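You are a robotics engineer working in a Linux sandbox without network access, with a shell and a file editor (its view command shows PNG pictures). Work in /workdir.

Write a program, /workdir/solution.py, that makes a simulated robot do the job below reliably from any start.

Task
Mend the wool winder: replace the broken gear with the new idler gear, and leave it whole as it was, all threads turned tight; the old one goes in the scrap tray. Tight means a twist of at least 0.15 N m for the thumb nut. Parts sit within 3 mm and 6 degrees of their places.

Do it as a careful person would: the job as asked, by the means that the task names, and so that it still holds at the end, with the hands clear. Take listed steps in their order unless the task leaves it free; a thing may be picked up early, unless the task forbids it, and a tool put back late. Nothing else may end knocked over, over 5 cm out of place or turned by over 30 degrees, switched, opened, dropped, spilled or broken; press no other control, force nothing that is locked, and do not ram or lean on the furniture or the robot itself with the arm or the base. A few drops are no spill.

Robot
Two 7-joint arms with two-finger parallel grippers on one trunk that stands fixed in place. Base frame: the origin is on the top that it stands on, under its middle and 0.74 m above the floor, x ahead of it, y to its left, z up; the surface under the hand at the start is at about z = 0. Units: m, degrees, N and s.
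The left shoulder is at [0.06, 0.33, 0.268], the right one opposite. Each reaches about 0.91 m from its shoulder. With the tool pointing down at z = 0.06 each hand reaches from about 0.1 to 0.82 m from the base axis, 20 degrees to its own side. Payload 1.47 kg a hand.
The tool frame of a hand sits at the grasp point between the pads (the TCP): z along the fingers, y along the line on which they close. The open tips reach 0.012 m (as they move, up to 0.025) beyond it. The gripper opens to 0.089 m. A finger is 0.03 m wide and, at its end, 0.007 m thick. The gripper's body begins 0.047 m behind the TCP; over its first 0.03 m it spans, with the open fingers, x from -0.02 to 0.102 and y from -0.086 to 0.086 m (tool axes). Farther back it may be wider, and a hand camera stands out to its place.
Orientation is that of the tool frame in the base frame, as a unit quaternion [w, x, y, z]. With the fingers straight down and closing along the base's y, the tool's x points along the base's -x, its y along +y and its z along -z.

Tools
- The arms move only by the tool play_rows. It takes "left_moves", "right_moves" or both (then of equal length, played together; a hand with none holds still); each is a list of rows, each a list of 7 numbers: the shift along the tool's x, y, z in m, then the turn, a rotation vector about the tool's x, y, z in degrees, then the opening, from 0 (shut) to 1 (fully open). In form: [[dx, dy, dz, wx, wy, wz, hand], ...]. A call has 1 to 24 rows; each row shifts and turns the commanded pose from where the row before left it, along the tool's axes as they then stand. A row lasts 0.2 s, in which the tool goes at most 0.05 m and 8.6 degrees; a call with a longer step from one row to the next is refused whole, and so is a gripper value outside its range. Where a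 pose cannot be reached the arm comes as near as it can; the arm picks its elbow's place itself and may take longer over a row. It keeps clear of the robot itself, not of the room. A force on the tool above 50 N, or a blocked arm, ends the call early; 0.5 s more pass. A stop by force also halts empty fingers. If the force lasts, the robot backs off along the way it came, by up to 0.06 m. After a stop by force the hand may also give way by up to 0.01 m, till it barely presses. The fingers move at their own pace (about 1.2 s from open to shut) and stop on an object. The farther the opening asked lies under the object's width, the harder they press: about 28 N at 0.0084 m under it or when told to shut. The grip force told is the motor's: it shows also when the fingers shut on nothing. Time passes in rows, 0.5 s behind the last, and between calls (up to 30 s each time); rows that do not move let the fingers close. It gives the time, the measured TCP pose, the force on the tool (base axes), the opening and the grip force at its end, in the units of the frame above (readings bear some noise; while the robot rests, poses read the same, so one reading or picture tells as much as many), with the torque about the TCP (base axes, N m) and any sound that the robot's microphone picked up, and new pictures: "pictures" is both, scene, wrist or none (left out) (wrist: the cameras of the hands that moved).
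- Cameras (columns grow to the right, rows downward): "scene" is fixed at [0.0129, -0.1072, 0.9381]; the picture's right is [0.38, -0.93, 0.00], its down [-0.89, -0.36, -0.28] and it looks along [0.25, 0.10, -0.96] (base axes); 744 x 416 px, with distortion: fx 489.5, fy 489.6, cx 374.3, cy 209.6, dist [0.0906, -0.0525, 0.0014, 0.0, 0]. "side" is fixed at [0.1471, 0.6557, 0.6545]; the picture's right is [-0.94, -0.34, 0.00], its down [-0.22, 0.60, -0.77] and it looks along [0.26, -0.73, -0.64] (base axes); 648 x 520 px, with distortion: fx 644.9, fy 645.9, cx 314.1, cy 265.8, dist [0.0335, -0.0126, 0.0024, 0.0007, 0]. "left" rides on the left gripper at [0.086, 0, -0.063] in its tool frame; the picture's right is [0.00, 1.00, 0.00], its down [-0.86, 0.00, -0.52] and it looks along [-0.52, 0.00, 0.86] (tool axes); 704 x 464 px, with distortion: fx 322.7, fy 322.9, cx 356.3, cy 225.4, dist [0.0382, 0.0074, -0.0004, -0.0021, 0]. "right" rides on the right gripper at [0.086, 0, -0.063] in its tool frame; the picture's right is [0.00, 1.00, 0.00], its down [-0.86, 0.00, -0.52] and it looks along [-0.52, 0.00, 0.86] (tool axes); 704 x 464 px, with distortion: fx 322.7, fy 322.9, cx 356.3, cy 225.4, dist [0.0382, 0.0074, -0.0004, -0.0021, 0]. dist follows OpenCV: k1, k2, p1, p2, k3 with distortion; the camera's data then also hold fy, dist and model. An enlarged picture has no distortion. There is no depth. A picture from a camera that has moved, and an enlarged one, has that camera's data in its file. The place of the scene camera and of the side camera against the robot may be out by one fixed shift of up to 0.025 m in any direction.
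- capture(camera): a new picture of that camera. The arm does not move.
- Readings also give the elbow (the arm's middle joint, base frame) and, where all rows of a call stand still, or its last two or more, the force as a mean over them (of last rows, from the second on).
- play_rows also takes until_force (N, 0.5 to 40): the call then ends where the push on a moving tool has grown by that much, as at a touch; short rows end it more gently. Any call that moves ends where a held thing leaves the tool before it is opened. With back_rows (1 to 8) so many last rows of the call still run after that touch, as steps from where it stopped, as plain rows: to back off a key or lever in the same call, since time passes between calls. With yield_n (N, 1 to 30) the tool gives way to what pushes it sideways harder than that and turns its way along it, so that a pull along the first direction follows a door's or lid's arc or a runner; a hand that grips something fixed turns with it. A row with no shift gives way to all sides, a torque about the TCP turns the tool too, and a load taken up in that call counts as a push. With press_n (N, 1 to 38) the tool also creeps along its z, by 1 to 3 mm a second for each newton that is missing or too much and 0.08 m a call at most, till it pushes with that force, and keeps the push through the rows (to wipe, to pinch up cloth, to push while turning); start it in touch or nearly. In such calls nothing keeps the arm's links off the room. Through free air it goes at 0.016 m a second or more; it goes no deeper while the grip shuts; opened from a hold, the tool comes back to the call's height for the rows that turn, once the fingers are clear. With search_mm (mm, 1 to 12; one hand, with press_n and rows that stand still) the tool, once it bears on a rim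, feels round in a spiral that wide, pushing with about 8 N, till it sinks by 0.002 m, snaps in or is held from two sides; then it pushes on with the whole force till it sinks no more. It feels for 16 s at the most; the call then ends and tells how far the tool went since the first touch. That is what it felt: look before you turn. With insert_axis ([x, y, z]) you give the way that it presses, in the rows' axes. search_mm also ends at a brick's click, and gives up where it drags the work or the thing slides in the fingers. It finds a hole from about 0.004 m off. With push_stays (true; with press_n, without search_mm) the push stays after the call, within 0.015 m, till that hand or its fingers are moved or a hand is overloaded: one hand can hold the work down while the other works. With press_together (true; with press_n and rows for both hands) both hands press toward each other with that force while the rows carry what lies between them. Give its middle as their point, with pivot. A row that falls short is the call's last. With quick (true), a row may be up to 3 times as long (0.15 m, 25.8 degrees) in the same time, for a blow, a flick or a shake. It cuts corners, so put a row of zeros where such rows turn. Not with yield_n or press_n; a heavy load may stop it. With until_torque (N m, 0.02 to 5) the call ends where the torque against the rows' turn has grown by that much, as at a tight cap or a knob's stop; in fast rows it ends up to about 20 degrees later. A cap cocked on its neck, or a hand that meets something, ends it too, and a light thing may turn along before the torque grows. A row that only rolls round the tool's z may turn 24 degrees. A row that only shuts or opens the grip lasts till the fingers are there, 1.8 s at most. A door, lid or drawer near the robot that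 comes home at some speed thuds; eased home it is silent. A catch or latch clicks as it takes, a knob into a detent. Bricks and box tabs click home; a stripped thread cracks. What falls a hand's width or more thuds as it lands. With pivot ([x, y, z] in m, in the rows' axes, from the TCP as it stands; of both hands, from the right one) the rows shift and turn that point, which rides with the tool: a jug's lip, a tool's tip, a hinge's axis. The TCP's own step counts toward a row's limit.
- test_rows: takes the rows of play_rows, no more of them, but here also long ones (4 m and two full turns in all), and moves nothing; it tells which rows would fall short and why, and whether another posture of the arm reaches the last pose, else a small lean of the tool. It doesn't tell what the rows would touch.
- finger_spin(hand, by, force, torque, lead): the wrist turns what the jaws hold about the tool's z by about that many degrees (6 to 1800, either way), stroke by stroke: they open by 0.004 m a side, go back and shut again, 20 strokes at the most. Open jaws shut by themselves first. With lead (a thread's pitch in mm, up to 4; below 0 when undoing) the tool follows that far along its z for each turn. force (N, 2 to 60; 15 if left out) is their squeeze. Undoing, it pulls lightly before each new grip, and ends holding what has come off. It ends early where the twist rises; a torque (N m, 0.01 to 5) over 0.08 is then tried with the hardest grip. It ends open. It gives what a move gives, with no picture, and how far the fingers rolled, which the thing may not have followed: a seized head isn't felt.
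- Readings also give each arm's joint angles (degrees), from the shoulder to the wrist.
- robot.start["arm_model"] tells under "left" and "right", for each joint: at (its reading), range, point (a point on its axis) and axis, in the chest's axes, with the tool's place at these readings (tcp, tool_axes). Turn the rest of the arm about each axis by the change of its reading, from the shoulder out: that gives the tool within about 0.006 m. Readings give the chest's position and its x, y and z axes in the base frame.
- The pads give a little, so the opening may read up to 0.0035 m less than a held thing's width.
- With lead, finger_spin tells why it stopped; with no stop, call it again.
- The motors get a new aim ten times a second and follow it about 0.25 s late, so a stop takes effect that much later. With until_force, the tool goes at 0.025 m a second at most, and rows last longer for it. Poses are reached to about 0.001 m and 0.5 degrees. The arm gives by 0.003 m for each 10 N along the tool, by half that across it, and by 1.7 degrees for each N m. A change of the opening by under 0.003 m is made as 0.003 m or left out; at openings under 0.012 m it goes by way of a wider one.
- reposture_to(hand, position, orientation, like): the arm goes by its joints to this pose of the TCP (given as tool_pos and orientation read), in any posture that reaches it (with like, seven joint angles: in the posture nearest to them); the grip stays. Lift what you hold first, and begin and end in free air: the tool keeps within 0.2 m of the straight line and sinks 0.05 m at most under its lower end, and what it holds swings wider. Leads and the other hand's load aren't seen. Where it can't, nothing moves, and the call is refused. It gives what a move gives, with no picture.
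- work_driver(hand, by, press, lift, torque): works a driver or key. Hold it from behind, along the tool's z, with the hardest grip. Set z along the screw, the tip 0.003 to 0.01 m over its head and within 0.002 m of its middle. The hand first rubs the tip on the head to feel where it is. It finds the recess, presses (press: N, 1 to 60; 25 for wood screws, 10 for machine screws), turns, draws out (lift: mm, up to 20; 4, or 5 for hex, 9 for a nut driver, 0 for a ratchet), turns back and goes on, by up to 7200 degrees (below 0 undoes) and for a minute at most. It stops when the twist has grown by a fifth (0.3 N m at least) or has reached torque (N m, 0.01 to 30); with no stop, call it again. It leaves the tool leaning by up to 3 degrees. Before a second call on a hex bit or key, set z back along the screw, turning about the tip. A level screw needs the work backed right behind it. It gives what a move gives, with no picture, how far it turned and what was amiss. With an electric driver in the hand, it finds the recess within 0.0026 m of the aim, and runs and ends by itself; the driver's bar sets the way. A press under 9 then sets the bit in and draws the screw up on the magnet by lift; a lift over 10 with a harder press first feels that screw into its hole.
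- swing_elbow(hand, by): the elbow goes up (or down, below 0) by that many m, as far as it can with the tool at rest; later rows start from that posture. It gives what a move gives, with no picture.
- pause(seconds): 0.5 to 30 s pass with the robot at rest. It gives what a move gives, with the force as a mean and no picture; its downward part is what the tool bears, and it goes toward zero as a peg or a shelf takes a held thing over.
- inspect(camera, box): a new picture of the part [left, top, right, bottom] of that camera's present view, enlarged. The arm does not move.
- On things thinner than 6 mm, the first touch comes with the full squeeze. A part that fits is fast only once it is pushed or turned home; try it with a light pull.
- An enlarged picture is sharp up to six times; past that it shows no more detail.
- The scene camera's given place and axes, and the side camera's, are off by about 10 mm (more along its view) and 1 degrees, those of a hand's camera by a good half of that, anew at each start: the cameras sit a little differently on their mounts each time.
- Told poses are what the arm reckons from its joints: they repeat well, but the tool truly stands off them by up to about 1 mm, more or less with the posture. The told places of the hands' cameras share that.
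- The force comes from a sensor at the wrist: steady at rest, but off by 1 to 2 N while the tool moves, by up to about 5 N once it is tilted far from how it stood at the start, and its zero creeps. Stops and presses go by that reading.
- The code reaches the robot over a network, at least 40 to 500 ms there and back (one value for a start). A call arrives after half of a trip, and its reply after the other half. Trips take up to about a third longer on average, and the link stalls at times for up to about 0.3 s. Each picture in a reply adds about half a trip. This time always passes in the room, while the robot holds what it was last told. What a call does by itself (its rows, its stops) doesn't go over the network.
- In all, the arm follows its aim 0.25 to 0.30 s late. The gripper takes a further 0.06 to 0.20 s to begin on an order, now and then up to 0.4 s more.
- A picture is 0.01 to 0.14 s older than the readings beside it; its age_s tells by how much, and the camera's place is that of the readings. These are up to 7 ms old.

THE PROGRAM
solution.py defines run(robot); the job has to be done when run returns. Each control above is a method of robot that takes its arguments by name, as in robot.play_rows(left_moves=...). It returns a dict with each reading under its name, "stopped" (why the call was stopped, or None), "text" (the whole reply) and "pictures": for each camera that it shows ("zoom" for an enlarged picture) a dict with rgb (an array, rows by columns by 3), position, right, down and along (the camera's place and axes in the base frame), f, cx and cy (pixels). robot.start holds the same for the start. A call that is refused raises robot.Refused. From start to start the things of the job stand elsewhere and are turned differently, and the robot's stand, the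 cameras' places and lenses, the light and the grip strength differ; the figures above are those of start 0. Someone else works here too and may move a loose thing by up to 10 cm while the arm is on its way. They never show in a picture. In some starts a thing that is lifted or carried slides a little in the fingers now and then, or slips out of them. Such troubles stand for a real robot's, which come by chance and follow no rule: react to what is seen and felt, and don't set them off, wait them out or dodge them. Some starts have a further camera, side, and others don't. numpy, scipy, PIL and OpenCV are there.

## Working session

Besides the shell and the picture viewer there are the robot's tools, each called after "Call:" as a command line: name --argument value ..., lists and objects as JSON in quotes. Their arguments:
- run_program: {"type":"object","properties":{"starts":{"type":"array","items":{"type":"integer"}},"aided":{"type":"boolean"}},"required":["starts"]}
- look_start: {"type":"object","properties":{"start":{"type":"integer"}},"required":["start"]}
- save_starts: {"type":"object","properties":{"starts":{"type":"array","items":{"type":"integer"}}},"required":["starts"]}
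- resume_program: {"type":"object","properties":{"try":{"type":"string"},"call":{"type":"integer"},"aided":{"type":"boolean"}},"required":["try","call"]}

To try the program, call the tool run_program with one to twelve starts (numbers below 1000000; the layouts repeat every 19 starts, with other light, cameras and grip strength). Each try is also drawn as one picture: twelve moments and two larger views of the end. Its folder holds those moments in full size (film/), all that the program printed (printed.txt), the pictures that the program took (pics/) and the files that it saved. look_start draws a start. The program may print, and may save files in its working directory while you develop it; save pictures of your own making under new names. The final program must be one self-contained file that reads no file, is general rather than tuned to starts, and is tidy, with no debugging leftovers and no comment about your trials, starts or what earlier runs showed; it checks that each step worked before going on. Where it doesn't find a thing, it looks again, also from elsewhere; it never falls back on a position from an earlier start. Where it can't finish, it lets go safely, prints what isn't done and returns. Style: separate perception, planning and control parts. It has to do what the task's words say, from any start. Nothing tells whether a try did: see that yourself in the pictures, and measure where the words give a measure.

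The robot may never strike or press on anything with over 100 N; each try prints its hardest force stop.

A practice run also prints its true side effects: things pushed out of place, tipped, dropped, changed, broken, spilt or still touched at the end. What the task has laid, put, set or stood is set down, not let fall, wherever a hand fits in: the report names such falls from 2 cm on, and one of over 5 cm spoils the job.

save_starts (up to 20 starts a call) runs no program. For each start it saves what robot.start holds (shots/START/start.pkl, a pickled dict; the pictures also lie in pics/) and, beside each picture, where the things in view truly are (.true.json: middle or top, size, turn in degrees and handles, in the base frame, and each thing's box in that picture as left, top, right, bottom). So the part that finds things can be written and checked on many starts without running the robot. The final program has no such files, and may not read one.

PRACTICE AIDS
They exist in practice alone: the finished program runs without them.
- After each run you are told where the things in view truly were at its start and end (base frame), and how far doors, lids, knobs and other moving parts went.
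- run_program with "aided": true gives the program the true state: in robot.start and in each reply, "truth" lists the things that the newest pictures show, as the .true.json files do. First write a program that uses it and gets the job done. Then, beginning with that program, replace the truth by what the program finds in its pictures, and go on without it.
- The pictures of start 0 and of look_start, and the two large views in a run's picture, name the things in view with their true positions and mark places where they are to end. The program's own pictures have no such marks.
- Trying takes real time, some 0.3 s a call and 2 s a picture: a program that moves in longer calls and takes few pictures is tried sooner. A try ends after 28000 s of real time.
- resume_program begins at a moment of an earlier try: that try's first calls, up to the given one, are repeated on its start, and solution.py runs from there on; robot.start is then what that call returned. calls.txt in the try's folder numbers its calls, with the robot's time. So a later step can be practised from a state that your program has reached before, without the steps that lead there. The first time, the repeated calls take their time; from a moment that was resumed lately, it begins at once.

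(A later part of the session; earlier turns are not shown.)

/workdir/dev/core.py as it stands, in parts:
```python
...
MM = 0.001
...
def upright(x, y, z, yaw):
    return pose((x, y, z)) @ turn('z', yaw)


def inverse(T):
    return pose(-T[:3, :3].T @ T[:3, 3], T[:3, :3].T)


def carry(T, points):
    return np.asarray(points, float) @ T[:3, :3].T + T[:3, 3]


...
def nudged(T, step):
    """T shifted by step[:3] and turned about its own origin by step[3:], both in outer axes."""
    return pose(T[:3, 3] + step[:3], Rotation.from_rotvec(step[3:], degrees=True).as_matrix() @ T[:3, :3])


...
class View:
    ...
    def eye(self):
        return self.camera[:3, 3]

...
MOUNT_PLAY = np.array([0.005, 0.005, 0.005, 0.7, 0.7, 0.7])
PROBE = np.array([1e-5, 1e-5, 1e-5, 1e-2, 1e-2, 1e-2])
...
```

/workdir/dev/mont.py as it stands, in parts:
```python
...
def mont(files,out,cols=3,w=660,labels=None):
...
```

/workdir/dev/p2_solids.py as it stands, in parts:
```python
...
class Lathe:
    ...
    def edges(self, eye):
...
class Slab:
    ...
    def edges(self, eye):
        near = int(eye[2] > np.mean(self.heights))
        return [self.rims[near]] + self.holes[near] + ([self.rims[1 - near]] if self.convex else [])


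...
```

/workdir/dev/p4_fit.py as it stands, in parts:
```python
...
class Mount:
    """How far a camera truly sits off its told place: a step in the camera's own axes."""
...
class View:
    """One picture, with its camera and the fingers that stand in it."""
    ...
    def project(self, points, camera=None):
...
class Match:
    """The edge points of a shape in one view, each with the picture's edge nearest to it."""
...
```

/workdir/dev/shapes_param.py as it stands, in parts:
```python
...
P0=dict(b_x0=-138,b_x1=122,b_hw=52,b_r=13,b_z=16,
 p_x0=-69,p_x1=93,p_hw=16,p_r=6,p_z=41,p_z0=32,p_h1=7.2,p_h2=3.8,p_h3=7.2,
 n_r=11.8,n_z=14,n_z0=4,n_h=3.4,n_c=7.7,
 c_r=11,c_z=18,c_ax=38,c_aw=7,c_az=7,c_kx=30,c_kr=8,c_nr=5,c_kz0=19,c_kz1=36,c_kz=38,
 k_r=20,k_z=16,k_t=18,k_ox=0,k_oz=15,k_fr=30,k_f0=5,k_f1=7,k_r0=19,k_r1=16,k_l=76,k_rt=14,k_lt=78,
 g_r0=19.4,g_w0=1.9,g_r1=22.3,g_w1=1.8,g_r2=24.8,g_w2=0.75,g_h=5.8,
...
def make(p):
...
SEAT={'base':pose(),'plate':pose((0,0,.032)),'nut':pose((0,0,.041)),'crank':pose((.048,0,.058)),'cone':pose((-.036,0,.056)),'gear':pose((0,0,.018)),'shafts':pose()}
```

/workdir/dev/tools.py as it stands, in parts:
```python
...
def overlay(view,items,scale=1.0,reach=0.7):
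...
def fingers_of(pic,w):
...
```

```bash
cd /workdir; cat dev/p2_solids.py; cat dev/p4_fit.py
```

```text
# ======================================================================================
# Solids: what the things look like, as edges to find and convex pieces that hide or collide
# ======================================================================================

class Convex:
    """A convex piece between two matching polygons."""

    def __init__(self, lower, upper, colour=None):
        self.corners = np.vstack([lower, upper])
        self.colour = colour
        middle = self.corners.mean(axis=0)
        sides = np.cross(np.roll(lower, -1, axis=0) - lower + np.roll(upper, -1, axis=0) - upper, upper - lower)
        cap = np.cross(lower - middle, np.roll(lower, -1, axis=0) - middle).sum(axis=0)
        normals = unit(np.vstack([sides, cap, cap]))
        anchors = np.vstack([lower, lower[0], upper[0]])
        self.normals = normals * np.sign(((anchors - middle) * normals).sum(axis=1))[:, None]
        self.offsets = (self.normals * anchors).sum(axis=1)
        self.middle = middle
        self.radius = np.linalg.norm(self.corners - middle, axis=1).max()

    def clearance(self, points):
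        """How far each point lies outside (a lower bound; below 0 inside)."""
        return (points @ self.normals.T - self.offsets).max(axis=1)

    def hides(self, points, eye, grow):
        """Whether the piece, grown by so much, stands between the eye and each point."""
        at_point = points @ self.normals.T - self.offsets - grow
        at_eye = self.normals @ eye - self.offsets - grow
        with np.errstate(divide='ignore', invalid='ignore'):
            crossing = at_point / (at_point - at_eye)
        enter = np.where(at_point > 0, np.where(at_eye > 0, 2.0, crossing), 0.0).max(axis=1)
        leave = np.where((at_point <= 0) & (at_eye > 0), crossing, 1.0).min(axis=1)
        return enter < leave


def ring(radius, z, count, centre=(0, 0)):
    a = np.arange(count) * 2 * np.pi / count
    return np.column_stack([centre[0] + radius * np.cos(a), centre[1] + radius * np.sin(a), np.full(count, z)])


def lifted(outline, z):
    return np.column_stack([outline, np.full(len(outline), z)])


def box(x0, x1, y0, y1, z0, z1, colour=None):
    """A box given in mm."""
    outline = np.array([[x0, y0], [x1, y0], [x1, y1], [x0, y1]]) * MM
    return Convex(lifted(outline, z0 * MM), lifted(outline, z1 * MM), colour)


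def rounded(x0, x1, half_width, radius):
    """The outline of a rectangle with round corners, in mm."""
    a = np.radians(np.linspace(0, 90, 5))
    centres = [(x1 - radius, half_width - radius), (x0 + radius, half_width - radius),
               (x0 + radius, radius - half_width), (x1 - radius, radius - half_width)]
    return np.vstack([c + radius * np.column_stack([np.cos(a + k * np.pi / 2), np.sin(a + k * np.pi / 2)])
                      for k, c in enumerate(centres)])


def toothed(count, flank):
    """The outline of a gear with a tooth on +y; flank lists (radius, half thickness) from root to tip, in mm."""
    tooth = [(r, -w) for r, w in flank] + [(r, w) for r, w in flank[::-1]]
    angles = np.pi / 2 + np.arange(count) * 2 * np.pi / count
    return np.array([[r * np.cos(a) - w * np.sin(a), r * np.sin(a) + w * np.cos(a)] for a in angles for r, w in tooth])


def trace(loop, spacing):
    """Points along a closed polygon, and their directions."""
    spans = np.roll(loop, -1, axis=0) - loop
    counts = np.maximum(1, np.round(np.linalg.norm(spans, axis=1) / spacing)).astype(int)
    side = np.repeat(np.arange(len(loop)), counts)
    share = np.concatenate([(np.arange(n) + 0.5) / n for n in counts])
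    return loop[side] + spans[side] * share[:, None], unit(spans[side])


def circle(radius, z, spacing, centre=(0, 0)):
    points = ring(radius, z, max(16, int(2 * np.pi * radius / spacing)), centre)
    return points, np.cross(UP, unit(points - [centre[0], centre[1], z]))


class Lathe:
    """A turned body: a profile of (radius, height) in mm, with sharp rims at the listed profile points."""

    def __init__(self, colour, profile, rims=(), frame=np.eye(4), sides=True):
        self.profile = np.array(profile, float) * MM
        self.frame = frame
        self.rims = [circle(*self.profile[i], 1.5 * MM) for i in rims]
        self.spans = [(a, b) for a, b in zip(self.profile, self.profile[1:]) if b[1] > a[1]]
        self.pieces = [Convex(carry(frame, ring(*a, 16)), carry(frame, ring(*b, 16)), colour) for a, b in self.spans]
        self.sides = sides

    def edges(self, eye):
        eye = carry(inverse(self.frame), eye)
        found = list(self.rims)
        for (r0, z0), (r1, z1) in self.spans if self.sides else ():
            grazing = (r0 + (r1 - r0) / (z1 - z0) * (eye[2] - z0)) / max(np.hypot(eye[0], eye[1]), 1e-9)
            count = int(np.hypot(r1 - r0, z1 - z0) / (1.5 * MM))
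            if abs(grazing) < 0.95 and count > 1:
                for a in np.arctan2(eye[1], eye[0]) + np.arccos(grazing) * np.array([1, -1]):
                    start = np.array([r0 * np.cos(a), r0 * np.sin(a), z0])
                    span = np.array([r1 * np.cos(a), r1 * np.sin(a), z1]) - start
                    found.append((start + np.outer((np.arange(count) + 0.5) / count, span),
                                  np.tile(unit(span), (count, 1))))
        return [(carry(self.frame, p), t @ self.frame[:3, :3].T) for p, t in found]


class Slab:
    """A flat body: an outline between two heights, with round holes (x, y, radius), all in mm.

    An outline that is not convex needs a core: the radius of the disc that stands in for it."""

    def __init__(self, colour, outline, z0, z1, holes=(), core=None, spacing=2.0):
        outline = np.asarray(outline) * MM
        self.heights = (z0 * MM, z1 * MM)
        self.rims = [trace(lifted(outline, z), spacing * MM) for z in self.heights]
        self.holes = [[circle(r * MM, z, 1.0 * MM, (x * MM, y * MM)) for x, y, r in holes] for z in self.heights]
        self.convex = core is None
        solid = outline if self.convex else ring(core * MM, 0, 18)[:, :2]
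        self.pieces = [Convex(*[lifted(solid, z) for z in self.heights], colour)]

    def edges(self, eye):
        near = int(eye[2] > np.mean(self.heights))
        return [self.rims[near]] + self.holes[near] + ([self.rims[1 - near]] if self.convex else [])


class Shape:
    """A rigid thing made of lathes and slabs, in its own frame."""

    def __init__(self, *solids):
        self.solids = solids
        self.pieces = [piece for solid in solids for piece in solid.pieces]
        self.corners = np.vstack([piece.corners for piece in self.pieces])
        self.middle = (self.corners.min(axis=0) + self.corners.max(axis=0)) / 2
        self.radius = np.linalg.norm(self.corners - self.middle, axis=1).max()

    def edges(self, eye):
        """The points of its edges that its own body doesn't hide from the eye, and their directions."""
        found = [edge for solid in self.solids for edge in solid.edges(eye)]
        return np.vstack([p for p, _ in found]), np.vstack([t for _, t in found])


def hidden(points, eye, bodies):
    """Which points the bodies hide; a body is (pieces, pose, margin)."""
    covered = np.zeros(len(points), bool)
    for pieces, T, margin in bodies:
        back = inverse(T)
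        local, local_eye = carry(back, points), carry(back, eye)
        rays = unit(local - local_eye)
        for piece in pieces:
            miss = np.linalg.norm(np.cross(rays, piece.middle - local_eye), axis=1)
            near = np.flatnonzero(~covered & (miss < piece.radius + 2 * abs(margin)))
            if len(near):
                covered[near] = piece.hides(local[near], local_eye, margin)
    return covered


# ======================================================================================
# Perception: cameras, and fitting shapes to the edges in their pictures
# ======================================================================================

class Mount:
    """How far a camera truly sits off its told place: a step in the camera's own axes."""

    def __init__(self):
        self.step = np.zeros(6)


class View:
    """One picture, with its camera and the fingers that stand in it."""

    def __init__(self, picture, mount=None, blockers=()):
        axes = np.column_stack([picture['right'], picture['down'], picture['along']])
        self.told = pose(picture['position'], Rotation.from_matrix(axes).as_matrix())
        self.mount = mount or Mount()
        self.blockers = list(blockers)
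        self.rgb = np.asarray(picture['rgb'])
        self.size = np.array(self.rgb.shape[1::-1])
        self.focal = np.array([picture['f'], picture.get('fy', picture['f'])])
        self.centre = np.array([picture['cx'], picture['cy']])
        self.dist = np.asarray(picture.get('dist', np.zeros(5)), float)
        red, green, blue = np.sqrt(self.rgb.astype(np.float32) / 255).transpose(2, 0, 1)
        self.channels = np.dstack([(red + green + blue) / 3, 2 * (red - green), 1.4 * (green - blue)])

    @property
    def camera(self):
        return self.told @ nudged(np.eye(4), self.mount.step)

    @property
    def eye(self):
        return self.camera[:3, 3]

    def project(self, points, camera=None):
        local = carry(inverse(self.camera if camera is None else camera), np.atleast_2d(points))
        depth = np.maximum(local[:, 2], 1e-4)
        x, y = np.clip(local[:, 0] / depth, -1.6, 1.6), np.clip(local[:, 1] / depth, -1.6, 1.6)
        k1, k2, p1, p2, k3 = self.dist
        r2 = x * x + y * y
        scale = 1 + r2 * (k1 + r2 * (k2 + r2 * k3))
        return self.centre + self.focal * np.column_stack([x * scale + 2 * p1 * x * y + p2 * (r2 + 2 * x * x),
                                                           y * scale + p1 * (r2 + 2 * y * y) + 2 * p2 * x * y])

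    def on_plane(self, pixels, z):
        """Where the rays through the pixels meet the level plane at that height."""
        matrix = np.array([[self.focal[0], 0, self.centre[0]], [0, self.focal[1], self.centre[1]], [0, 0, 1]])
        plain = cv2.undistortPoints(np.asarray(pixels, float).reshape(-1, 1, 2), matrix, self.dist)[:, 0]
        rays = lifted(plain, 1.0) @ self.camera[:3, :3].T
        return self.eye + rays * ((z - self.eye[2]) / np.minimum(rays[:, 2], -1e-3))[:, None]

    def inside(self, pixels, border=0):
        return np.all((pixels >= border) & (pixels <= self.size - 1 - border), axis=-1)

    def pixels_per_metre(self, point):
        return self.focal[0] / max(carry(inverse(self.camera), point)[2], 0.02)


def sample(image, pixels):
    """The image's values at an array of pixel places, of two or three dimensions."""
    places = np.asarray(pixels, np.float32)
    grid = places.reshape(len(places), -1, 2)
    values = cv2.remap(image, grid, None, cv2.INTER_LINEAR, borderMode=cv2.BORDER_REPLICATE)
    return values.reshape(places.shape[:-1] + image.shape[2:])


class Match:
    """The edge points of a shape in one view, each with the picture's edge nearest to it."""

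    def __init__(self, view, shape, T, others, reach):
        self.view = view
        points, tangents = shape.edges(carry(inverse(T), view.eye))
        world = carry(T, points)
        pixels = view.project(world)
        along = view.project(world + 1e-4 * tangents @ T[:3, :3].T) - pixels
        scale = view.pixels_per_metre(carry(T, shape.middle))
        keep = np.flatnonzero(view.inside(pixels, 4) & (np.linalg.norm(along, axis=1) > 2e-5 * scale))
        bodies = [(shape.pieces, T, -0.25 * MM)] + [(s.pieces, S, 0.5 * MM) for s, S in others] + view.blockers
        keep = keep[~hidden(world[keep], view.eye, bodies)]
        self.index, self.points, self.pixels = keep, points[keep], pixels[keep]
        self.normals = unit(along[keep]) @ [[0, 1], [-1, 0]]
        self.noise = np.hypot(0.4, 0.12 * MM * scale)
        self.scale = scale
        self.offsets, self.strength = np.zeros((2, len(keep)))
        if len(keep):
            self._search(max(2.5, reach * scale))
        self.targets = self.pixels + self.normals * self.offsets[:, None]

    def _search(self, reach):
        stride = max(0.5, reach / 14)
        steps = np.arange(-np.ceil(reach / stride) - 4, np.ceil(reach / stride) + 5) * stride
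        across = self.pixels[:, None] + steps[None, :, None] * self.normals[:, None]
        sideways = (self.normals @ [[0, 1], [-1, 0]])[:, None] * max(0.8, 0.25 * MM * self.scale)
        profile = np.mean([sample(self.view.channels, across + k * sideways) for k in (-2, -1, 0, 1, 2)], axis=0)
        width = max(1.0, 0.8 / stride)
        slope = np.linalg.norm(ndimage.gaussian_filter1d(profile, width, axis=1, order=1), axis=2) * width
        left, middle, right = slope[:, :-2], slope[:, 1:-1], slope[:, 2:]
        merit = middle / (middle + 0.03) * np.exp(-0.5 * (steps[1:-1] / (0.7 * reach)) ** 2)
        merit *= (middle >= left) & (middle > right) & (np.abs(steps[1:-1]) <= reach)
        best = (np.arange(len(merit)), merit.argmax(axis=1))
        peak = 0.5 * (left[best] - right[best]) / np.minimum(left[best] - 2 * middle[best] + right[best], -1e-9)
        self.offsets = steps[1:-1][best[1]] + np.clip(peak, -1, 1) * stride
        self.strength = np.clip((middle[best] - 0.004) / 0.012, 0, 1) * (merit[best] > 0)

    def misfit(self, T, camera):
        """How far each point lies off its picture edge, in units of the noise."""
        pixels = self.view.project(carry(T, self.points), camera)
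        return ((pixels - self.targets) * self.normals).sum(axis=1) / self.noise


class Fit:
    """A fitted pose; score is the share of the edges in sight that lie on picture edges."""

    def __init__(self, T, matches):
        self.pose = T
        self.count = sum(len(m.points) for m in matches)
        on_edge = sum((m.strength * (np.abs(m.offsets) < 2.5 * m.noise)).sum() for m in matches)
        self.score = on_edge / (self.count + 15)


ON_TOP = (0.02, 0.02, 1e-6, 1e-4, 1e-4, 20)     # how freely a pose may change: sliding on a level top
LOOSE = (0.02, 0.02, 0.02, 20, 20, 20)
MOUNT_PLAY = np.array([0.005, 0.005, 0.005, 0.7, 0.7, 0.7])
PROBE = np.array([1e-5, 1e-5, 1e-5, 1e-2, 1e-2, 1e-2])


def fit_shape(views, shape, guess, freedom=ON_TOP, reaches=(4, 2.5, 1.5, 1, 0.7, 0.7), others=(), mount=None):
    """Move the shape from the guess until its edges lie on those of the pictures.

    The edges are sought within each of the reaches (mm) in turn. A mount that is given is fitted too."""
    def misfits(state, matches):
        T = nudged(guess, state[:6])
        return np.concatenate([m.misfit(T, m.view.told @ nudged(np.eye(4), state[6:]) if m.view.mount is mount
                                        else cameras[m.view]) for m in matches])

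    state = np.concatenate([np.zeros(6), mount.step if mount else []])
    spread = np.concatenate([freedom, MOUNT_PLAY if mount else []])
    probes = np.diag(np.tile(PROBE, 2)[:len(state)])
    cameras = {view: view.camera for view in views}
    for reach in reaches:
        matches = [Match(view, shape, nudged(guess, state[:6]), others, reach * MM) for view in views]
        strength = np.concatenate([m.strength for m in matches])
        if strength.sum() < 8:
            break
        tolerance = np.concatenate([np.full(len(m.points), max(1.2, 0.3 * reach * MM * m.scale / m.noise))
                                    for m in matches])
        error = misfits(state, matches)
        slopes = np.column_stack([(misfits(state + probe, matches) - error) / probe.sum() for probe in probes])
        change = np.zeros(len(state))
        for _ in range(8):
            weight = strength / (1 + ((error + slopes @ change) / tolerance) ** 2) ** 2 / (2 * tolerance) ** 2
            change = -np.linalg.solve(slopes.T @ (slopes * weight[:, None]) + np.diag(spread ** -2.0),
                                      slopes.T @ (weight * error) + state * spread ** -2.0)
        state = state + change
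        if mount:
            mount.step = state[6:]
    T = nudged(guess, state[:6])
    return Fit(T, [Match(view, shape, T, others, 0.7 * MM) for view in views])
```

```bash
cd /workdir; cat dev/shapes_param.py; cat dev/t2.py; cat dev/tools.py; cat dev/lib0.py; cat dev/mont.py
```

```text
from core import *
P0=dict(b_x0=-138,b_x1=122,b_hw=52,b_r=13,b_z=16,
 p_x0=-69,p_x1=93,p_hw=16,p_r=6,p_z=41,p_z0=32,p_h1=7.2,p_h2=3.8,p_h3=7.2,
 n_r=11.8,n_z=14,n_z0=4,n_h=3.4,n_c=7.7,
 c_r=11,c_z=18,c_ax=38,c_aw=7,c_az=7,c_kx=30,c_kr=8,c_nr=5,c_kz0=19,c_kz1=36,c_kz=38,
 k_r=20,k_z=16,k_t=18,k_ox=0,k_oz=15,k_fr=30,k_f0=5,k_f1=7,k_r0=19,k_r1=16,k_l=76,k_rt=14,k_lt=78,
 g_r0=19.4,g_w0=1.9,g_r1=22.3,g_w1=1.8,g_r2=24.8,g_w2=0.75,g_h=5.8,
 s_r=6.5,s_r2=4.5,s_z=58,s_zt=68,s_rt=3.5,t_r=6,t_r2=4.5,t_z=56,t_zt=66,t_rt=3.5,d_x=48,t_x=-36)
def make(p):
    globals().update(p)
    S={}
    S['base']=Shape(Slab('wood',rounded(b_x0,b_x1,b_hw,b_r),0,b_z,spacing=4))
    S['plate']=Shape(Slab('steel',rounded(p_x0,p_x1,p_hw,p_r),p_z0-32,p_z-32,holes=[(d_x,0,p_h1),(0,0,p_h2),(t_x,0,p_h3)]))
    S['nut']=Shape(Lathe('brass',[(n_c,0),(n_c,n_z0),(n_r,n_z0),(n_r,n_z),(n_h,n_z)],rims=(0,2,3,4)))
    S['crank']=Shape(Lathe('red',[(c_r,0),(c_r,c_z)],rims=(0,1)),Slab('red',rounded(9,c_ax,c_aw,1.5),0,c_az),
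        Lathe('beech',[(c_nr,c_az),(c_nr,12),(c_kr,c_kz0),(c_kr,c_kz1),(5,c_kz)],rims=(),frame=pose((c_kx*MM,0,0))))
    F=pose((k_ox*MM,0,k_oz*MM))@turn('y',k_t)
    S['cone']=Shape(Lathe('red',[(k_r,0),(k_r,k_z)],rims=(0,1)),Lathe('red',[(14,0),(k_fr,k_f0),(k_fr,k_f1),(k_r0,k_f1+1),(k_r1,k_l),(k_rt,k_lt)],rims=(1,2,4,5),frame=F))
    S['gear']=Shape(Slab('white',toothed(18,[(g_r0,g_w0),(g_r1,g_w1),(g_r2,g_w2)]),0,12,holes=[(0,0,g_h)],core=20))
    S['shafts']=Shape(Lathe('steel',[(s_r,41),(s_r,s_z),(s_r2,s_z),(s_r2,s_zt-1),(s_rt,s_zt)],rims=(1,3,4),frame=pose((d_x*MM,0,0))),
                      Lathe('steel',[(t_r,41),(t_r,t_z),(t_r2,t_z),(t_r2,t_zt-1),(t_rt,t_zt)],rims=(1,3,4),frame=pose((t_x*MM,0,0))))
    return S
SEAT={'base':pose(),'plate':pose((0,0,.032)),'nut':pose((0,0,.041)),'crank':pose((.048,0,.058)),'cone':pose((-.036,0,.056)),'gear':pose((0,0,.018)),'shafts':pose()}
import sys,time,pickle; sys.path.insert(0,'dev')
from tools import *; from core import *; from shapes_param import *; from mont import mont
np.set_printoptions(suppress=True,precision=4,linewidth=160)
S=make(P0); W=upright(0.365,-0.003,0,90)
class Asm:
    def __init__(s,items):
        s.items=items
        s.pieces=[]
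        for sh,T in items:
            for p in sh.pieces:
                n=len(p.corners)//2; c=carry(T,p.corners); s.pieces.append(Convex(c[:n],c[n:]))
        s.middle=np.array([0,0,0.04])
    def edges(s,eye):
        o=[(carry(T,p),t@T[:3,:3].T) for sh,T in s.items for p,t in [sh.edges(carry(inverse(T),eye))]]
        return np.vstack([a for a,b in o]),np.vstack([b for a,b in o])
if __name__=='__main__':
    mount=Mount()
    fs=['runs/013_start0/pics/%s.png'%n for n in '005_right 007_right 010_right 012_right 014_right 017_right 019_right 021_right 027_right 023_zoom 024_zoom'.split()]
    views=[View(p,mount,fingers_of(p,0.0888)) for p in map(loadpic,fs)]
    A=Asm([(S[n],SEAT[n]) for n in('base','plate','nut','crank','cone')])
    t=time.time()
    f=fit_shape(views[:9],A,W,(1e-6,1e-6,1e-6,1e-4,1e-4,1e-4),(8,6,4,2.5,1.5,1,1),mount=mount)
    print(time.time()-t,f.score,mount.step)
    pickle.dump(mount.step,open('dev/mount0.pkl','wb'))
    its=[(S[n],W@SEAT[n]) for n in('base','plate','nut','crank','cone')]
    mont([overlay(views[i],its,1.4) for i in (5,7,9,10)],'dev/m.png',2,985)
import json,cv2,numpy as np,glob
def loadpic(f):
    d=json.load(open(f[:-4]+'.json'))
    d={k:(np.array(v) if isinstance(v,list) else v) for k,v in d.items()}
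    d['rgb']=cv2.imread(f)[:,:,::-1].copy(); return d
def rect(view,O,U,V,ur,vr,res,grid=10):
    us=np.arange(ur[0],ur[1],res); vs=np.arange(vr[1],vr[0],-res)
    uu,vv=np.meshgrid(us,vs)
    P=np.array(O)+(uu[...,None]*np.array(U)+vv[...,None]*np.array(V))*0.001
    px=view.project(P.reshape(-1,3)).reshape(*uu.shape,2).astype(np.float32)
    im=cv2.remap(view.rgb[:,:,::-1].copy(),px[...,0],px[...,1],cv2.INTER_CUBIC)
    im=np.clip(255*(im/255.)**0.7,0,255).astype(np.uint8)
    ov=im.copy()
    for u in range(int(np.ceil(ur[0]/grid))*grid,int(ur[1]),grid):
        x=int(round((u-ur[0])/res)); cv2.line(ov,(x,0),(x,im.shape[0]),(255,255,0),1)
    for v in range(int(np.ceil(vr[0]/grid))*grid,int(vr[1]),grid):
        y=int(round((vr[1]-v)/res)); cv2.line(ov,(0,y),(im.shape[1],y),(255,255,0),1)
    im=cv2.addWeighted(im,0.7,ov,0.3,0)
    for u in range(int(np.ceil(ur[0]/grid))*grid,int(ur[1]),grid):
        cv2.putText(im,str(u),(int((u-ur[0])/res)-10,12),0,0.38,(0,255,255),1)
    for v in range(int(np.ceil(vr[0]/grid))*grid,int(vr[1]),grid):
        cv2.putText(im,str(v),(0,int((vr[1]-v)/res)+4),0,0.38,(0,255,255),1)
    return im
def overlay(view,items,scale=1.0,reach=0.7):
    import core
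    im=view.rgb[:,:,::-1].copy()
    im=np.clip(255*(im/255.)**0.75,0,255).astype(np.uint8)
    if scale!=1: im=cv2.resize(im,None,fx=scale,fy=scale,interpolation=cv2.INTER_CUBIC)
    for i,(shape,T) in enumerate(items):
        m=core.Match(view,shape,T,[it for j,it in enumerate(items) if j!=i],reach*0.001)
        for p,o,s in zip(m.pixels,m.offsets,m.strength):
            q=((p+0.5)*scale-0.5)*16
            cv2.circle(im,(int(q[0]),int(q[1])),12,(0,255,0) if s>0.5 and abs(o)<2.5*m.noise else (255,0,255),-1,cv2.LINE_AA,4)
    return im
def tip(w): return float(np.interp(w,[0,0.022,0.032,0.05,0.07,0.0888],[0.0242,0.0249,0.0248,0.0228,0.0183,0.0123]))
def fingers_of(pic,w):
    import core
    cam=core.View(pic).told
    a=np.radians(31.05)
    M=core.pose((0.086,0,-0.063),np.array([[0,1,0],[-np.cos(a),0,-np.sin(a)],[-np.sin(a),0,np.cos(a)]]).T)
    tool=cam@core.inverse(M); h=w*500; t=tip(w)*1000
    ps=[core.box(-15.5,15.5,*sorted((s*h,s*(h+8))),-60,t) for s in(1,-1)]+[core.box(-15.5,15.5,*sorted((s*h,s*(h+25))),-60,t-15) for s in(1,-1)]
    return [(ps,tool,0.002)]
import numpy as np, cv2, pickle, os
from scipy.spatial.transform import Rotation as Rot
np.set_printoptions(suppress=True,precision=4,linewidth=160)
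def pose(r,h):
    q=r[h+'_orientation']
    return np.array(r[h+'_tool_pos'],float), Rot.from_quat([q[1],q[2],q[3],q[0]]).as_matrix()
def down(yaw=0,pitch=0):
    R0=np.diag([-1.,1,-1])
    return Rot.from_euler('z',yaw,degrees=True).as_matrix()@R0@Rot.from_euler('y',pitch,degrees=True).as_matrix()
def proj(pic,P):
    P=np.atleast_2d(P)-pic['position']
    x=P@pic['right'];y=P@pic['down'];z=P@pic['along']
    x=x/z;y=y/z
    if 'dist' in pic:
        k1,k2,p1,p2,k3=pic['dist']; r2=x*x+y*y; k=1+k1*r2+k2*r2*r2+k3*r2**3
        x,y=x*k+2*p1*x*y+p2*(r2+2*x*x), y*k+p1*(r2+2*y*y)+2*p2*x*y
    return np.c_[pic['cx']+pic['f']*x,pic['cy']+pic.get('fy',pic['f'])*y]
def tip(w): return float(np.interp(w,[0,0.022,0.032,0.05,0.07,0.0888],[0.0242,0.0249,0.0248,0.0228,0.0183,0.0123]))
class B:
    def __init__(s,robot):
        s.robot=robot; s.last=robot.start; s.g={h:min(1,robot.start[h+'_grip_width']/0.0888) if robot.start[h+'_finger_force']<5 else 0 for h in('left','right')}
        s.cmd={h:pose(s.last,h) for h in s.g}; s.n=0
        s.side=s.scene=None
    def rep(s,h,tag=''):
        r=s.last
        p,R=pose(r,h)
        e=Rot.from_matrix(R@np.diag([-1.,1,-1])).as_euler('xyz',degrees=True)
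        ex=[l[:230] for l in r['text'].split('\n') if not l.startswith(('t:','left_','right_','chest','left joints','right joints'))]
        ex=[l if 'changed by as much' not in l else 'TOUCH' for l in ex]
        print(f"{r['t']:.1f}",tag,h[0],np.round(p*1000,1),np.round(e,1),'F',r[h+'_ft_force'],'T',r[h+'_torque'],'w',r[h+'_grip_width'],r[h+'_finger_force'],*ex)
    def move(s,h,p=None,R=None,g=None,step=0.04,tag='',still=0,quiet=False,**kw):
        p0,R0=s.cmd[h]
        if p is None: p=p0
        p=np.array(p,float)
        if R is None: R=R0
        if g is not None: s.g[h]=g
        g=s.g[h]
        rv=Rot.from_matrix(R0.T@R).as_rotvec()
        n=int(max(1,np.ceil(np.linalg.norm(p-p0)/step-1e-6),np.ceil(np.degrees(np.linalg.norm(rv))/8)))
        rows=[];Rk=R0
        for k in range(n):
            rows.append(list(map(float,[*(Rk.T@(p-p0)/n),*np.degrees(rv/n),g])))
            Rk=Rk@Rot.from_rotvec(rv/n).as_matrix()
        rows+=[[0,0,0,0,0,0,g]]*still
        for i in range(0,len(rows),24):
            s.last=s.robot.play_rows(**{h+'_moves':rows[i:i+24]},**kw)
            if s.last['stopped']: break
        s.cmd[h]=(p,R)
        if s.last['stopped'] and np.linalg.norm(p-p0)>0:
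            d=(p-p0)/np.linalg.norm(p-p0); s.cmd[h]=(p0+d*(d@(pose(s.last,h)[0]-p0)),R)
        if 'press_n' in kw or 'yield_n' in kw or 'out of reach' in s.last['text']: s.cmd[h]=pose(s.last,h)
        if not quiet: s.rep(h,tag+' ->'+str(np.round(p*1000,1)))
        return s.last
    def rel(s,h,d,**kw):
        return s.move(h,s.cmd[h][0]+np.array(d),**kw)
    def grip(s,h,w):
        s.g[h]=float(np.clip(w/0.0888,0,1))
        s.last=s.robot.play_rows(**{h+'_moves':[[0,0,0,0,0,0,s.g[h]]]})
        s.rep(h,'grip %.4f'%w); return s.last
    def call(s,h,name,**kw):
        s.last=getattr(s.robot,name)(**kw); s.rep(h,name); s.cmd[h]=pose(s.last,h); return s.last
    def truth(s,*names):
        r=s.robot.capture(camera='side')
        for t in r.get('truth',[]):
            if t['name'] in names: print('   TRUE',t['name'],t['centre'],t['yaw'],t['tilt'],t['foot_top_z'])
    def zoom(s,cam,P,half):
        if cam in('left','right'):
            p,R=pose(s.last,cam)
            pic=dict(position=p+R@[0.086,0,-0.063],right=R@[0,1,0],down=R@[-0.857,0,-0.516],along=R@[-0.516,0,0.857],f=322.7,cx=356.3,cy=225.4); W,H=704,464
        else:
            pic=s.side if cam=='side' else s.scene; H,W=pic['rgb'].shape[:2]
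        u,v=proj(pic,P)[0]; d=(np.array(P)-pic['position'])@pic['along']; h=max(half*pic['f']/d,H/12)
        box=[int(max(0,u-h*W/H)),int(max(0,v-h)),int(min(W,u+h*W/H)),int(min(H,v+h))]
        try: return s.robot.inspect(camera=cam,box=box)['pictures']['zoom']
        except s.robot.Refused as e: print('refused',e,box)
import cv2,numpy as np,sys
def mont(files,out,cols=3,w=660,labels=None):
    ims=[]
    for i,f in enumerate(files):
        im=cv2.imread(f) if isinstance(f,str) else f
        if im is None: im=np.zeros((100,100,3),np.uint8)
        h=int(im.shape[0]*w/im.shape[1]); im=cv2.resize(im,(w,h),interpolation=cv2.INTER_AREA if w<im.shape[1] else cv2.INTER_CUBIC)
        l=labels[i] if labels else (f if isinstance(f,str) else str(i))
        cv2.putText(im,l[-40:],(4,14),0,0.45,(0,255,255),1)
        ims.append(im)
    H=max(i.shape[0] for i in ims)
    ims=[np.pad(i,((0,H-i.shape[0]),(0,0),(0,0))) for i in ims]
    while len(ims)%cols: ims.append(np.zeros_like(ims[0]))
    cv2.imwrite(out,np.vstack([np.hstack(ims[i:i+cols]) for i in range(0,len(ims),cols)]))
if __name__=='__main__':
    mont(sys.argv[4:],sys.argv[1],int(sys.argv[2]),int(sys.argv[3]))
```

```bash
cd /workdir; cat solution.py; ls runs/013_start0/pics | grep png | tr '\n' ' '; for r in 003 004 005 006 007 008 009 010 011 012; do echo; echo $r; ls runs/${r}_start0/pics | grep png | tr '\n' ' '; done; cat shots/0/pics/*scene*.true.json | python3 -c "
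import json,sys
d=json.load(sys.stdin)
for t in (d if isinstance(d,list) else d.get('things',d)): print(json.dumps(t)[:420])"
```

```text
import sys,time; sys.path.insert(0,'/workdir/dev')
from lib0 import *
def run(robot):
    b=B(robot); h='right'
    X,Y=0.365,-0.003
    def look(P,yaw,pitch,dist,half=None):
        R=down(yaw,pitch); al=R@[-0.516,0,0.857]
        # aim a little toward the camera's upper half so that the fingers hide nothing
        cam=np.array(P)-al*dist
        b.move(h,cam-R@[0.086,0,-0.063],R,quiet=True)
        if 'out of reach' in b.last['text']: print('oor',P,yaw,pitch)
        if half: b.zoom(h,P,half)
        else: robot.capture(camera=h)
    b.move('left',[0.3,0.5,0.4],down(),1,quiet=True)
    b.move(h,[0.3,-0.1,0.3],down(),1,quiet=True)
    for yaw in (30,-30,-90): look([X,Y,0.04],yaw,10,0.3)
    look([X,Y,0.04],-90,-10,0.3)
    look([X,Y,0.04],-60,-20,0.28)
    look([X,Y-0.01,0.04],0,25,0.26)
    look([X,Y-0.01,0.04],0,-20,0.28)
    look([X,Y-0.01,0.07],0,-45,0.24)
    b.zoom(h,[X,Y-0.04,0.1],0.06)
    b.zoom(h,[X,Y+0.05,0.06],0.045)
    b.zoom(h,[X,Y-0.1,0.08],0.085)
    look([X,Y-0.01,0.04],0,0,0.3)
    b.move(h,[0.32,-0.12,0.36],down(0,25),quiet=True); robot.capture(camera=h)
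    look([0.05,0,0.05],-90,10,0.4)
    b.move(h,[0.2,-0.15,0.3],down(-150,-10),quiet=True); robot.capture(camera=h)
    b.move(h,[0.2,-0.1,0.25],down(-180,-25),quiet=True); robot.capture(camera=h)
    b.move(h,[0.25,0.05,0.2],down(-170,-30),quiet=True); robot.capture(camera=h)
    robot.capture(camera='scene');robot.capture(camera='side')
000_left.png 000_right.png 000_scene.png 000_side.png 005_right.png 007_right.png 010_right.png 012_right.png 014_right.png 017_right.png 019_right.png 021_right.png 023_zoom.png 024_zoom.png 025_zoom.png 027_right.png 030_right.png 032_right.png 035_right.png 037_right.png 040_right.png 041_scene.png 042_side.png 
003
000_left.png 000_right.png 000_scene.png 000_side.png 003_left.png 004_zoom.png 005_zoom.png 007_zoom.png 008_zoom.png 009_zoom.png 013_zoom.png 014_zoom.png 017_zoom.png 
004
000_left.png 000_right.png 000_scene.png 000_side.png 041_right.png 043_right.png 046_right.png 048_right.png 
005
000_left.png 000_right.png 000_scene.png 000_side.png 017_right.png 021_right.png 032_side.png 033_right.png 041_side.png 047_right.png 059_side.png 060_right.png 068_side.png 
006
069_side.png 071_zoom.png 075_right.png 078_side.png 079_right.png 
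007
077_right.png 137_side.png 139_right.png 
008
141_right.png 150_zoom.png 154_right.png 159_side.png 160_right.png 168_zoom.png 170_zoom.png 173_zoom.png 175_zoom.png 176_side.png 
009
178_side.png 184_side.png 185_right.png 197_zoom.png 201_right.png 204_side.png 205_right.png 208_side.png 209_right.png 212_side.png 213_right.png 
010
215_right.png 226_side.png 229_side.png 239_side.png 241_side.png 243_side.png 247_side.png 250_side.png 279_side.png 
011
281_side.png 297_side.png 300_side.png 318_side.png 337_side.png 
012
347_side.png 431_side.png {"name": "drive gear", "centre": [0.365, 0.045, 0.043], "size": [0.054, 0.054, 0.05], "yaw": -90.0, "tilt": 0, "foot_top_z": [0.018, 0.068], "box": [362, 139, 387, 164]}
{"name": "spindle gear", "centre": [0.365, -0.039, 0.042], "size": [0.03, 0.028, 0.048], "yaw": -90.0, "tilt": 0, "foot_top_z": [0.018, 0.066]}
{"name": "idler gear", "centre": [0.249, 0.238, 0.006], "size": [0.049, 0.05, 0.012], "yaw": 18.0, "tilt": 0, "foot_top_z": [0.0, 0.012], "box": [249, 159, 275, 185]}
{"name": "bridge plate", "centre": [0.365, 0.009, 0.036], "size": [0.162, 0.032, 0.009], "yaw": -90.0, "tilt": 0, "foot_top_z": [0.032, 0.041], "box": [351, 135, 435, 175]}
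{"name": "thumb nut", "centre": [0.365, -0.003, 0.048], "size": [0.024, 0.024, 0.014], "yaw": -90.0, "tilt": 0, "foot_top_z": [0.041, 0.055], "box": [393, 147, 405, 160]}
{"name": "crank", "centre": [0.365, 0.059, 0.077], "size": [0.049, 0.022, 0.038], "yaw": -90.0, "tilt": 0, "foot_top_z": [0.058, 0.096], "box": [355, 126, 381, 148]}
{"name": "winding cone", "centre": [0.365, -0.043, 0.104], "size": [0.064, 0.06, 0.096], "yaw": -90.0, "tilt": 0, "foot_top_z": [0.056, 0.152], "box": [405, 128, 439, 170]}
{"name": "broken gear", "centre": [0.365, -0.003, 0.024], "size": [0.049, 0.05, 0.012], "yaw": -90.0, "tilt": 0, "foot_top_z": [0.018, 0.03], "box": [385, 145, 407, 171]}
{"name": "dish", "top": [0.225, -0.19, 0.004], "size": [0.094, 0.094], "yaw": -75.0}
{"name": "wool winder leaflet", "centre": [0.567, 0.053, 0.133], "size": [0.42, 0.193, 0.265], "yaw": -104.0, "tilt": 0, "foot_top_z": [0.0, 0.265], "box": [298, -1, 520, 158]}
{"name": "finial", "centre": [0.355, 0.34, 0.015], "size": [0.025, 0.025, 0.029], "yaw": -180.0, "tilt": 0, "foot_top_z": [0.0, 0.029], "box": [230, 100, 243, 114]}
{"name": "scrap tray", "centre": [0.225, -0.19, 0.009], "size": [0.1, 0.1, 0.018], "yaw": -75.0, "tilt": 0, "foot_top_z": [0.0, 0.018], "box": [437, 232, 496, 291]}
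{"name": "padded arm", "centre": [0.272, 0.404, 0.007], "size": [0.029, 0.018, 0.103], "yaw": -93.0, "tilt": 88, "foot_top_z": [-0.005, 0.02], "box": [169, 111, 208, 157]}
{"name": "bust section", "centre": [0.408, 0.45, 0.04], "size": [0.089, 0.056, 0.08], "yaw": -100.0, "tilt": 0, "foot_top_z": [0.0, 0.08], "box": [172, 40, 216, 82]}
```

View /workdir/dev/m.png

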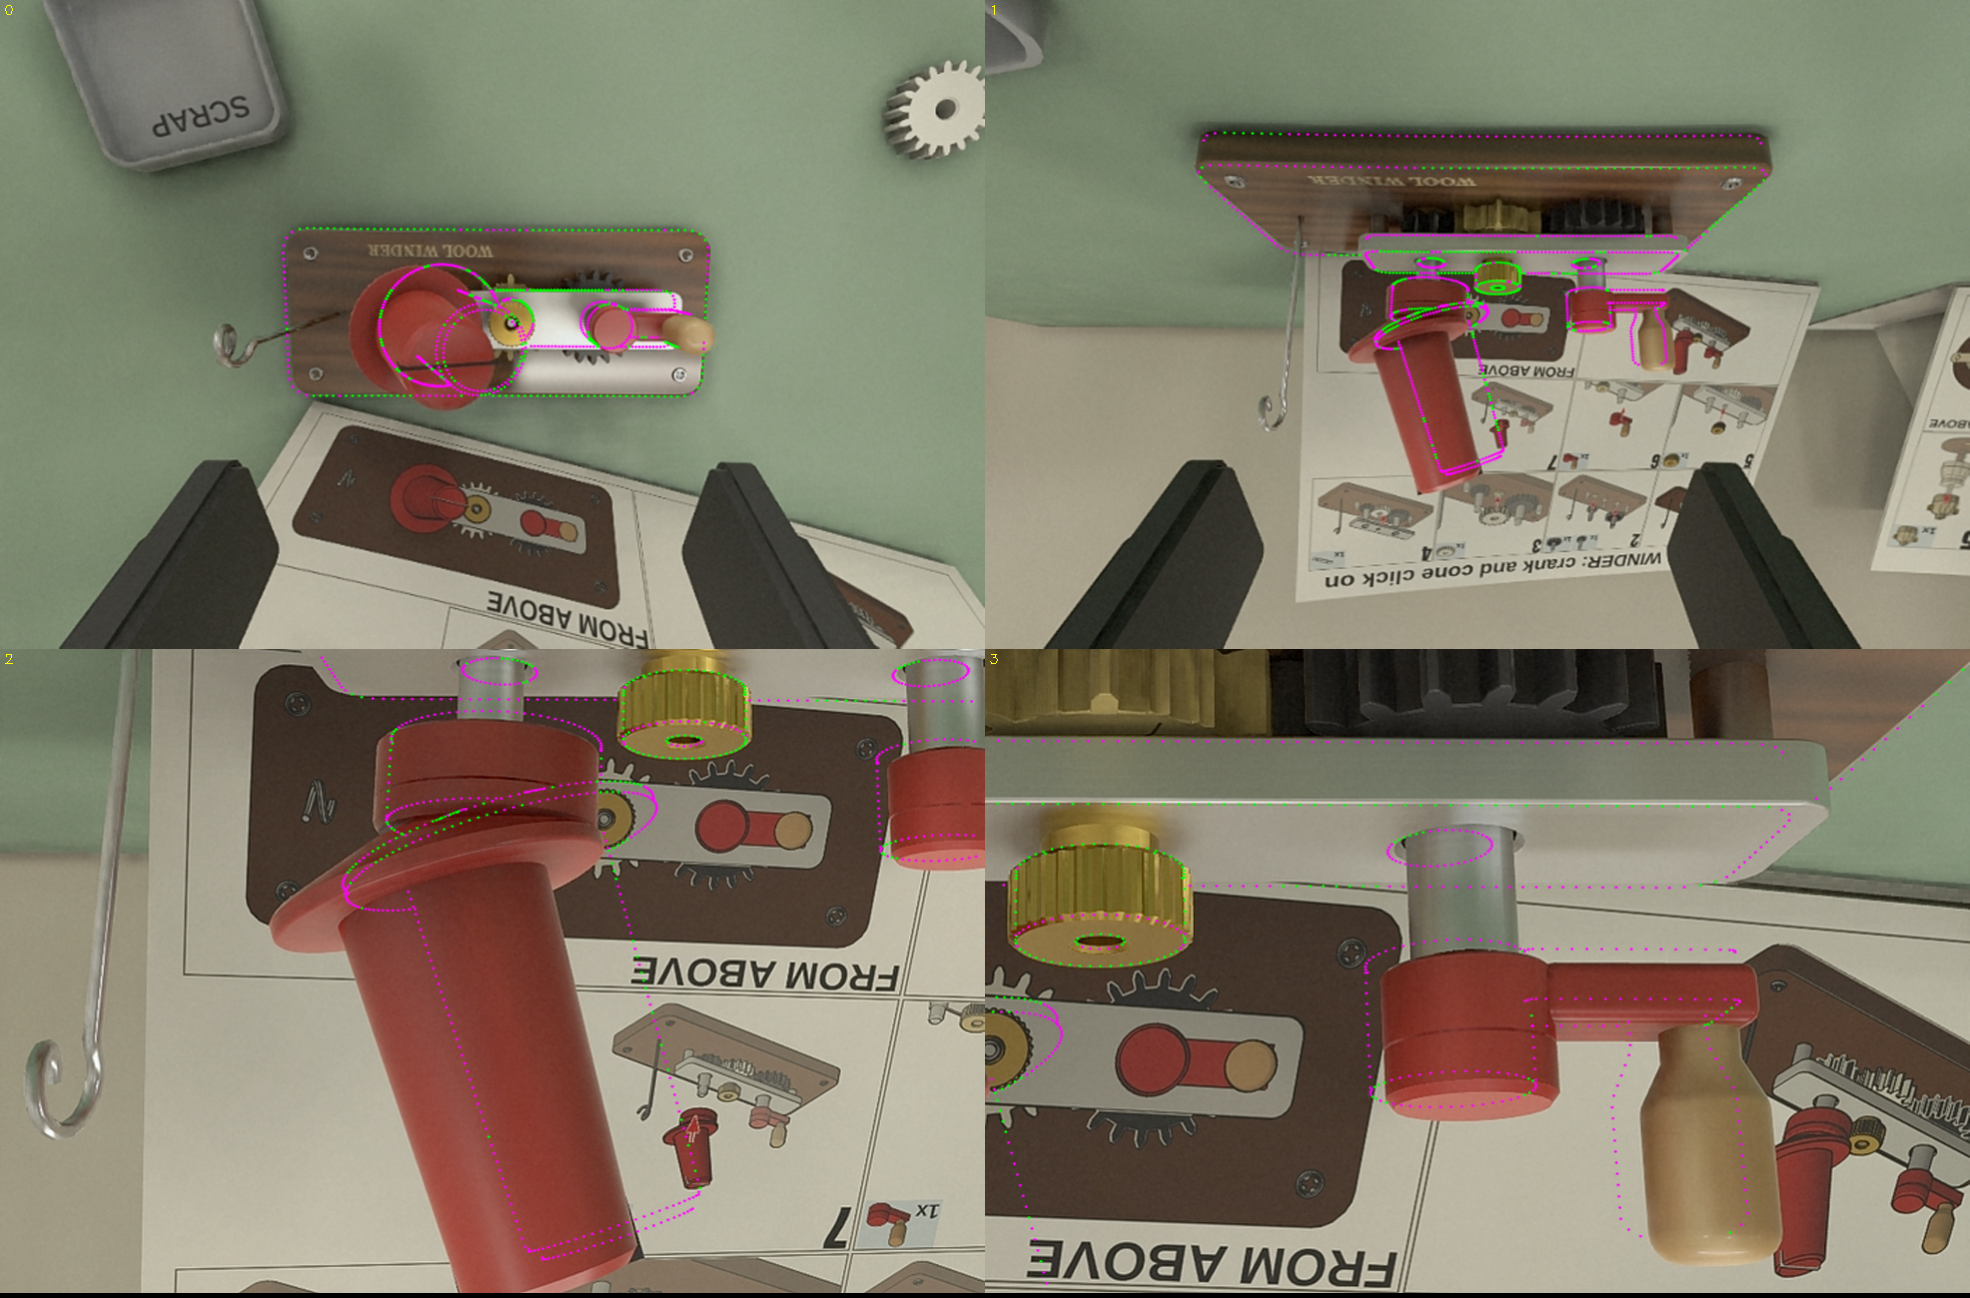

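```bash
cd /workdir; cat > dev/joint.py <<'EOF'
import sys,time,pickle; sys.path.insert(0,'/workdir/dev')
from tools import *; from core import *; from mont import mont
import shapes_param as sp
np.set_printoptions(suppress=True,precision=4,linewidth=160)
def joint(scenes,P,names,mount,reaches,spread=None,fitmount=True,verbose=True):
    """scenes: list of (view, fn(P)->[(name,T)]) ; names: params to fit"""
    P=dict(P); P0=dict(P); spread=spread or {}
    sig=np.array([spread.get(n,3.0) for n in names]+list(MOUNT_PLAY*(1.5 if fitmount else 1e-4)))
    m0=mount.step.copy() if not fitmount else np.zeros(6)
    for reach in reaches:
        S=sp.make(P); M=[]
        for v,fn in scenes:
            its=[(n,T) for n,T in fn(P)]
            for i,(n,T) in enumerate(its):
                m=Match(v,S[n],T,[(S[a],b) for j,(a,b) in enumerate(its) if j!=i],reach*MM)
                if len(m.points): M.append((v,fn,i,m,len(S[n].edges(carry(inverse(T),v.eye))[0])))
        def res(P,step,S=None,same=False):
            S=S or sp.make(P); out=[]
            for v,fn,i,m,cnt in M:
                n,T=fn(P)[i]; cam=v.told@nudged(np.eye(4),step) if v.mount is mount else v.camera
                pts=m.points
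                if not same:
                    e=S[n].edges(carry(inverse(T),v.eye))[0]
                    if len(e)==cnt: pts=e[m.index]
                out.append(((v.project(carry(T,pts),cam)-m.targets)*m.normals).sum(1)/m.noise)
            return np.concatenate(out)
        r=res(P,mount.step,S,True); J=[]
        for n in names:
            Q=dict(P);Q[n]+=0.002; j=(res(Q,mount.step)-r)/0.002; j[np.abs(j)>60]=0; J.append(j)
        for k in range(6):
            d=np.zeros(6); d[k]=PROBE[k]; J.append((res(P,mount.step+d,S,True)-r)/PROBE[k])
        J=np.array(J).T
        st=np.concatenate([m.strength for *_,m,c in M]); tol=np.concatenate([np.full(len(m.points),max(1.2,0.3*reach*MM*m.scale/m.noise)) for *_,m,c in M])
        x=np.concatenate([[P[n]-P0[n] for n in names],mount.step-m0]); ch=np.zeros(len(x))
        for _ in range(10):
            w=st/(1+((r+J@ch)/tol)**2)**2/(2*tol)**2
            ch=-np.linalg.solve(J.T@(J*w[:,None])+np.diag(sig**-2.),J.T@(w*r)+x*sig**-2.)
        for n,c in zip(names,ch): P[n]+=c
        mount.step=mount.step+ch[-6:]
        if verbose: print(reach,'score %.3f'%np.mean(st*(np.abs(r)<2.5)),mount.step*[1e3,1e3,1e3,1,1,1])
    return P
EOF
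cat > dev/t3.py <<'EOF'
from joint import *
W=upright(0.365,-0.003,0,90)
mount=Mount(); mount.step=np.array([0.003,0.001,0.008,0.4,0.1,-0.3])
fs=['runs/013_start0/pics/%s.png'%n for n in '005_right 007_right 010_right 012_right 014_right 017_right 019_right 021_right 027_right 023_zoom 024_zoom'.split()]
views=[View(p,mount,fingers_of(p,0.0888)) for p in map(loadpic,fs)]
P=dict(sp.P0); P.update(k_ox=-7,k_oz=17,c_kx=31,k_l=76,k_lt=78)
fn=lambda P:[(n,W@sp.SEAT[n]) for n in('base','plate','nut','crank','cone')]
P=joint([(v,fn) for v in views],P,'b_x0 b_x1 b_hw k_ox k_oz k_t'.split(),mount,(6,5,4,3,2),spread=dict(b_x0=10,b_x1=10,b_hw=5))
print({k:round(v,2) for k,v in P.items() if v!=sp.P0[k]})
S=sp.make(P); its=[(S[n],T) for n,T in fn(P)]
mont([overlay(views[i],its,1.4) for i in (5,7,9,10)],'dev/m.png',2,985)
EOF
python3 dev/t3.py
```

```text
6 score 0.311 [ 3.4104 -4.1241 12.6047 -0.5222  0.1879 -0.2517]
5 score 0.520 [ 3.2956 -4.6703 12.8873 -0.646   0.2209 -0.2338]
4 score 0.612 [ 3.4231 -4.8216 12.5852 -0.68    0.1892 -0.2315]
3 score 0.628 [ 3.3666 -5.1132 12.5945 -0.7456  0.2091 -0.216 ]
2 score 0.640 [ 3.2993 -5.4041 12.6443 -0.8091  0.233  -0.1979]
{'b_x0': np.float64(-130.47), 'b_x1': np.float64(118.77), 'b_hw': np.float64(49.69), 'c_kx': 31, 'k_t': np.float64(18.78), 'k_ox': np.float64(-9.7), 'k_oz': np.float64(19.13)}
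```

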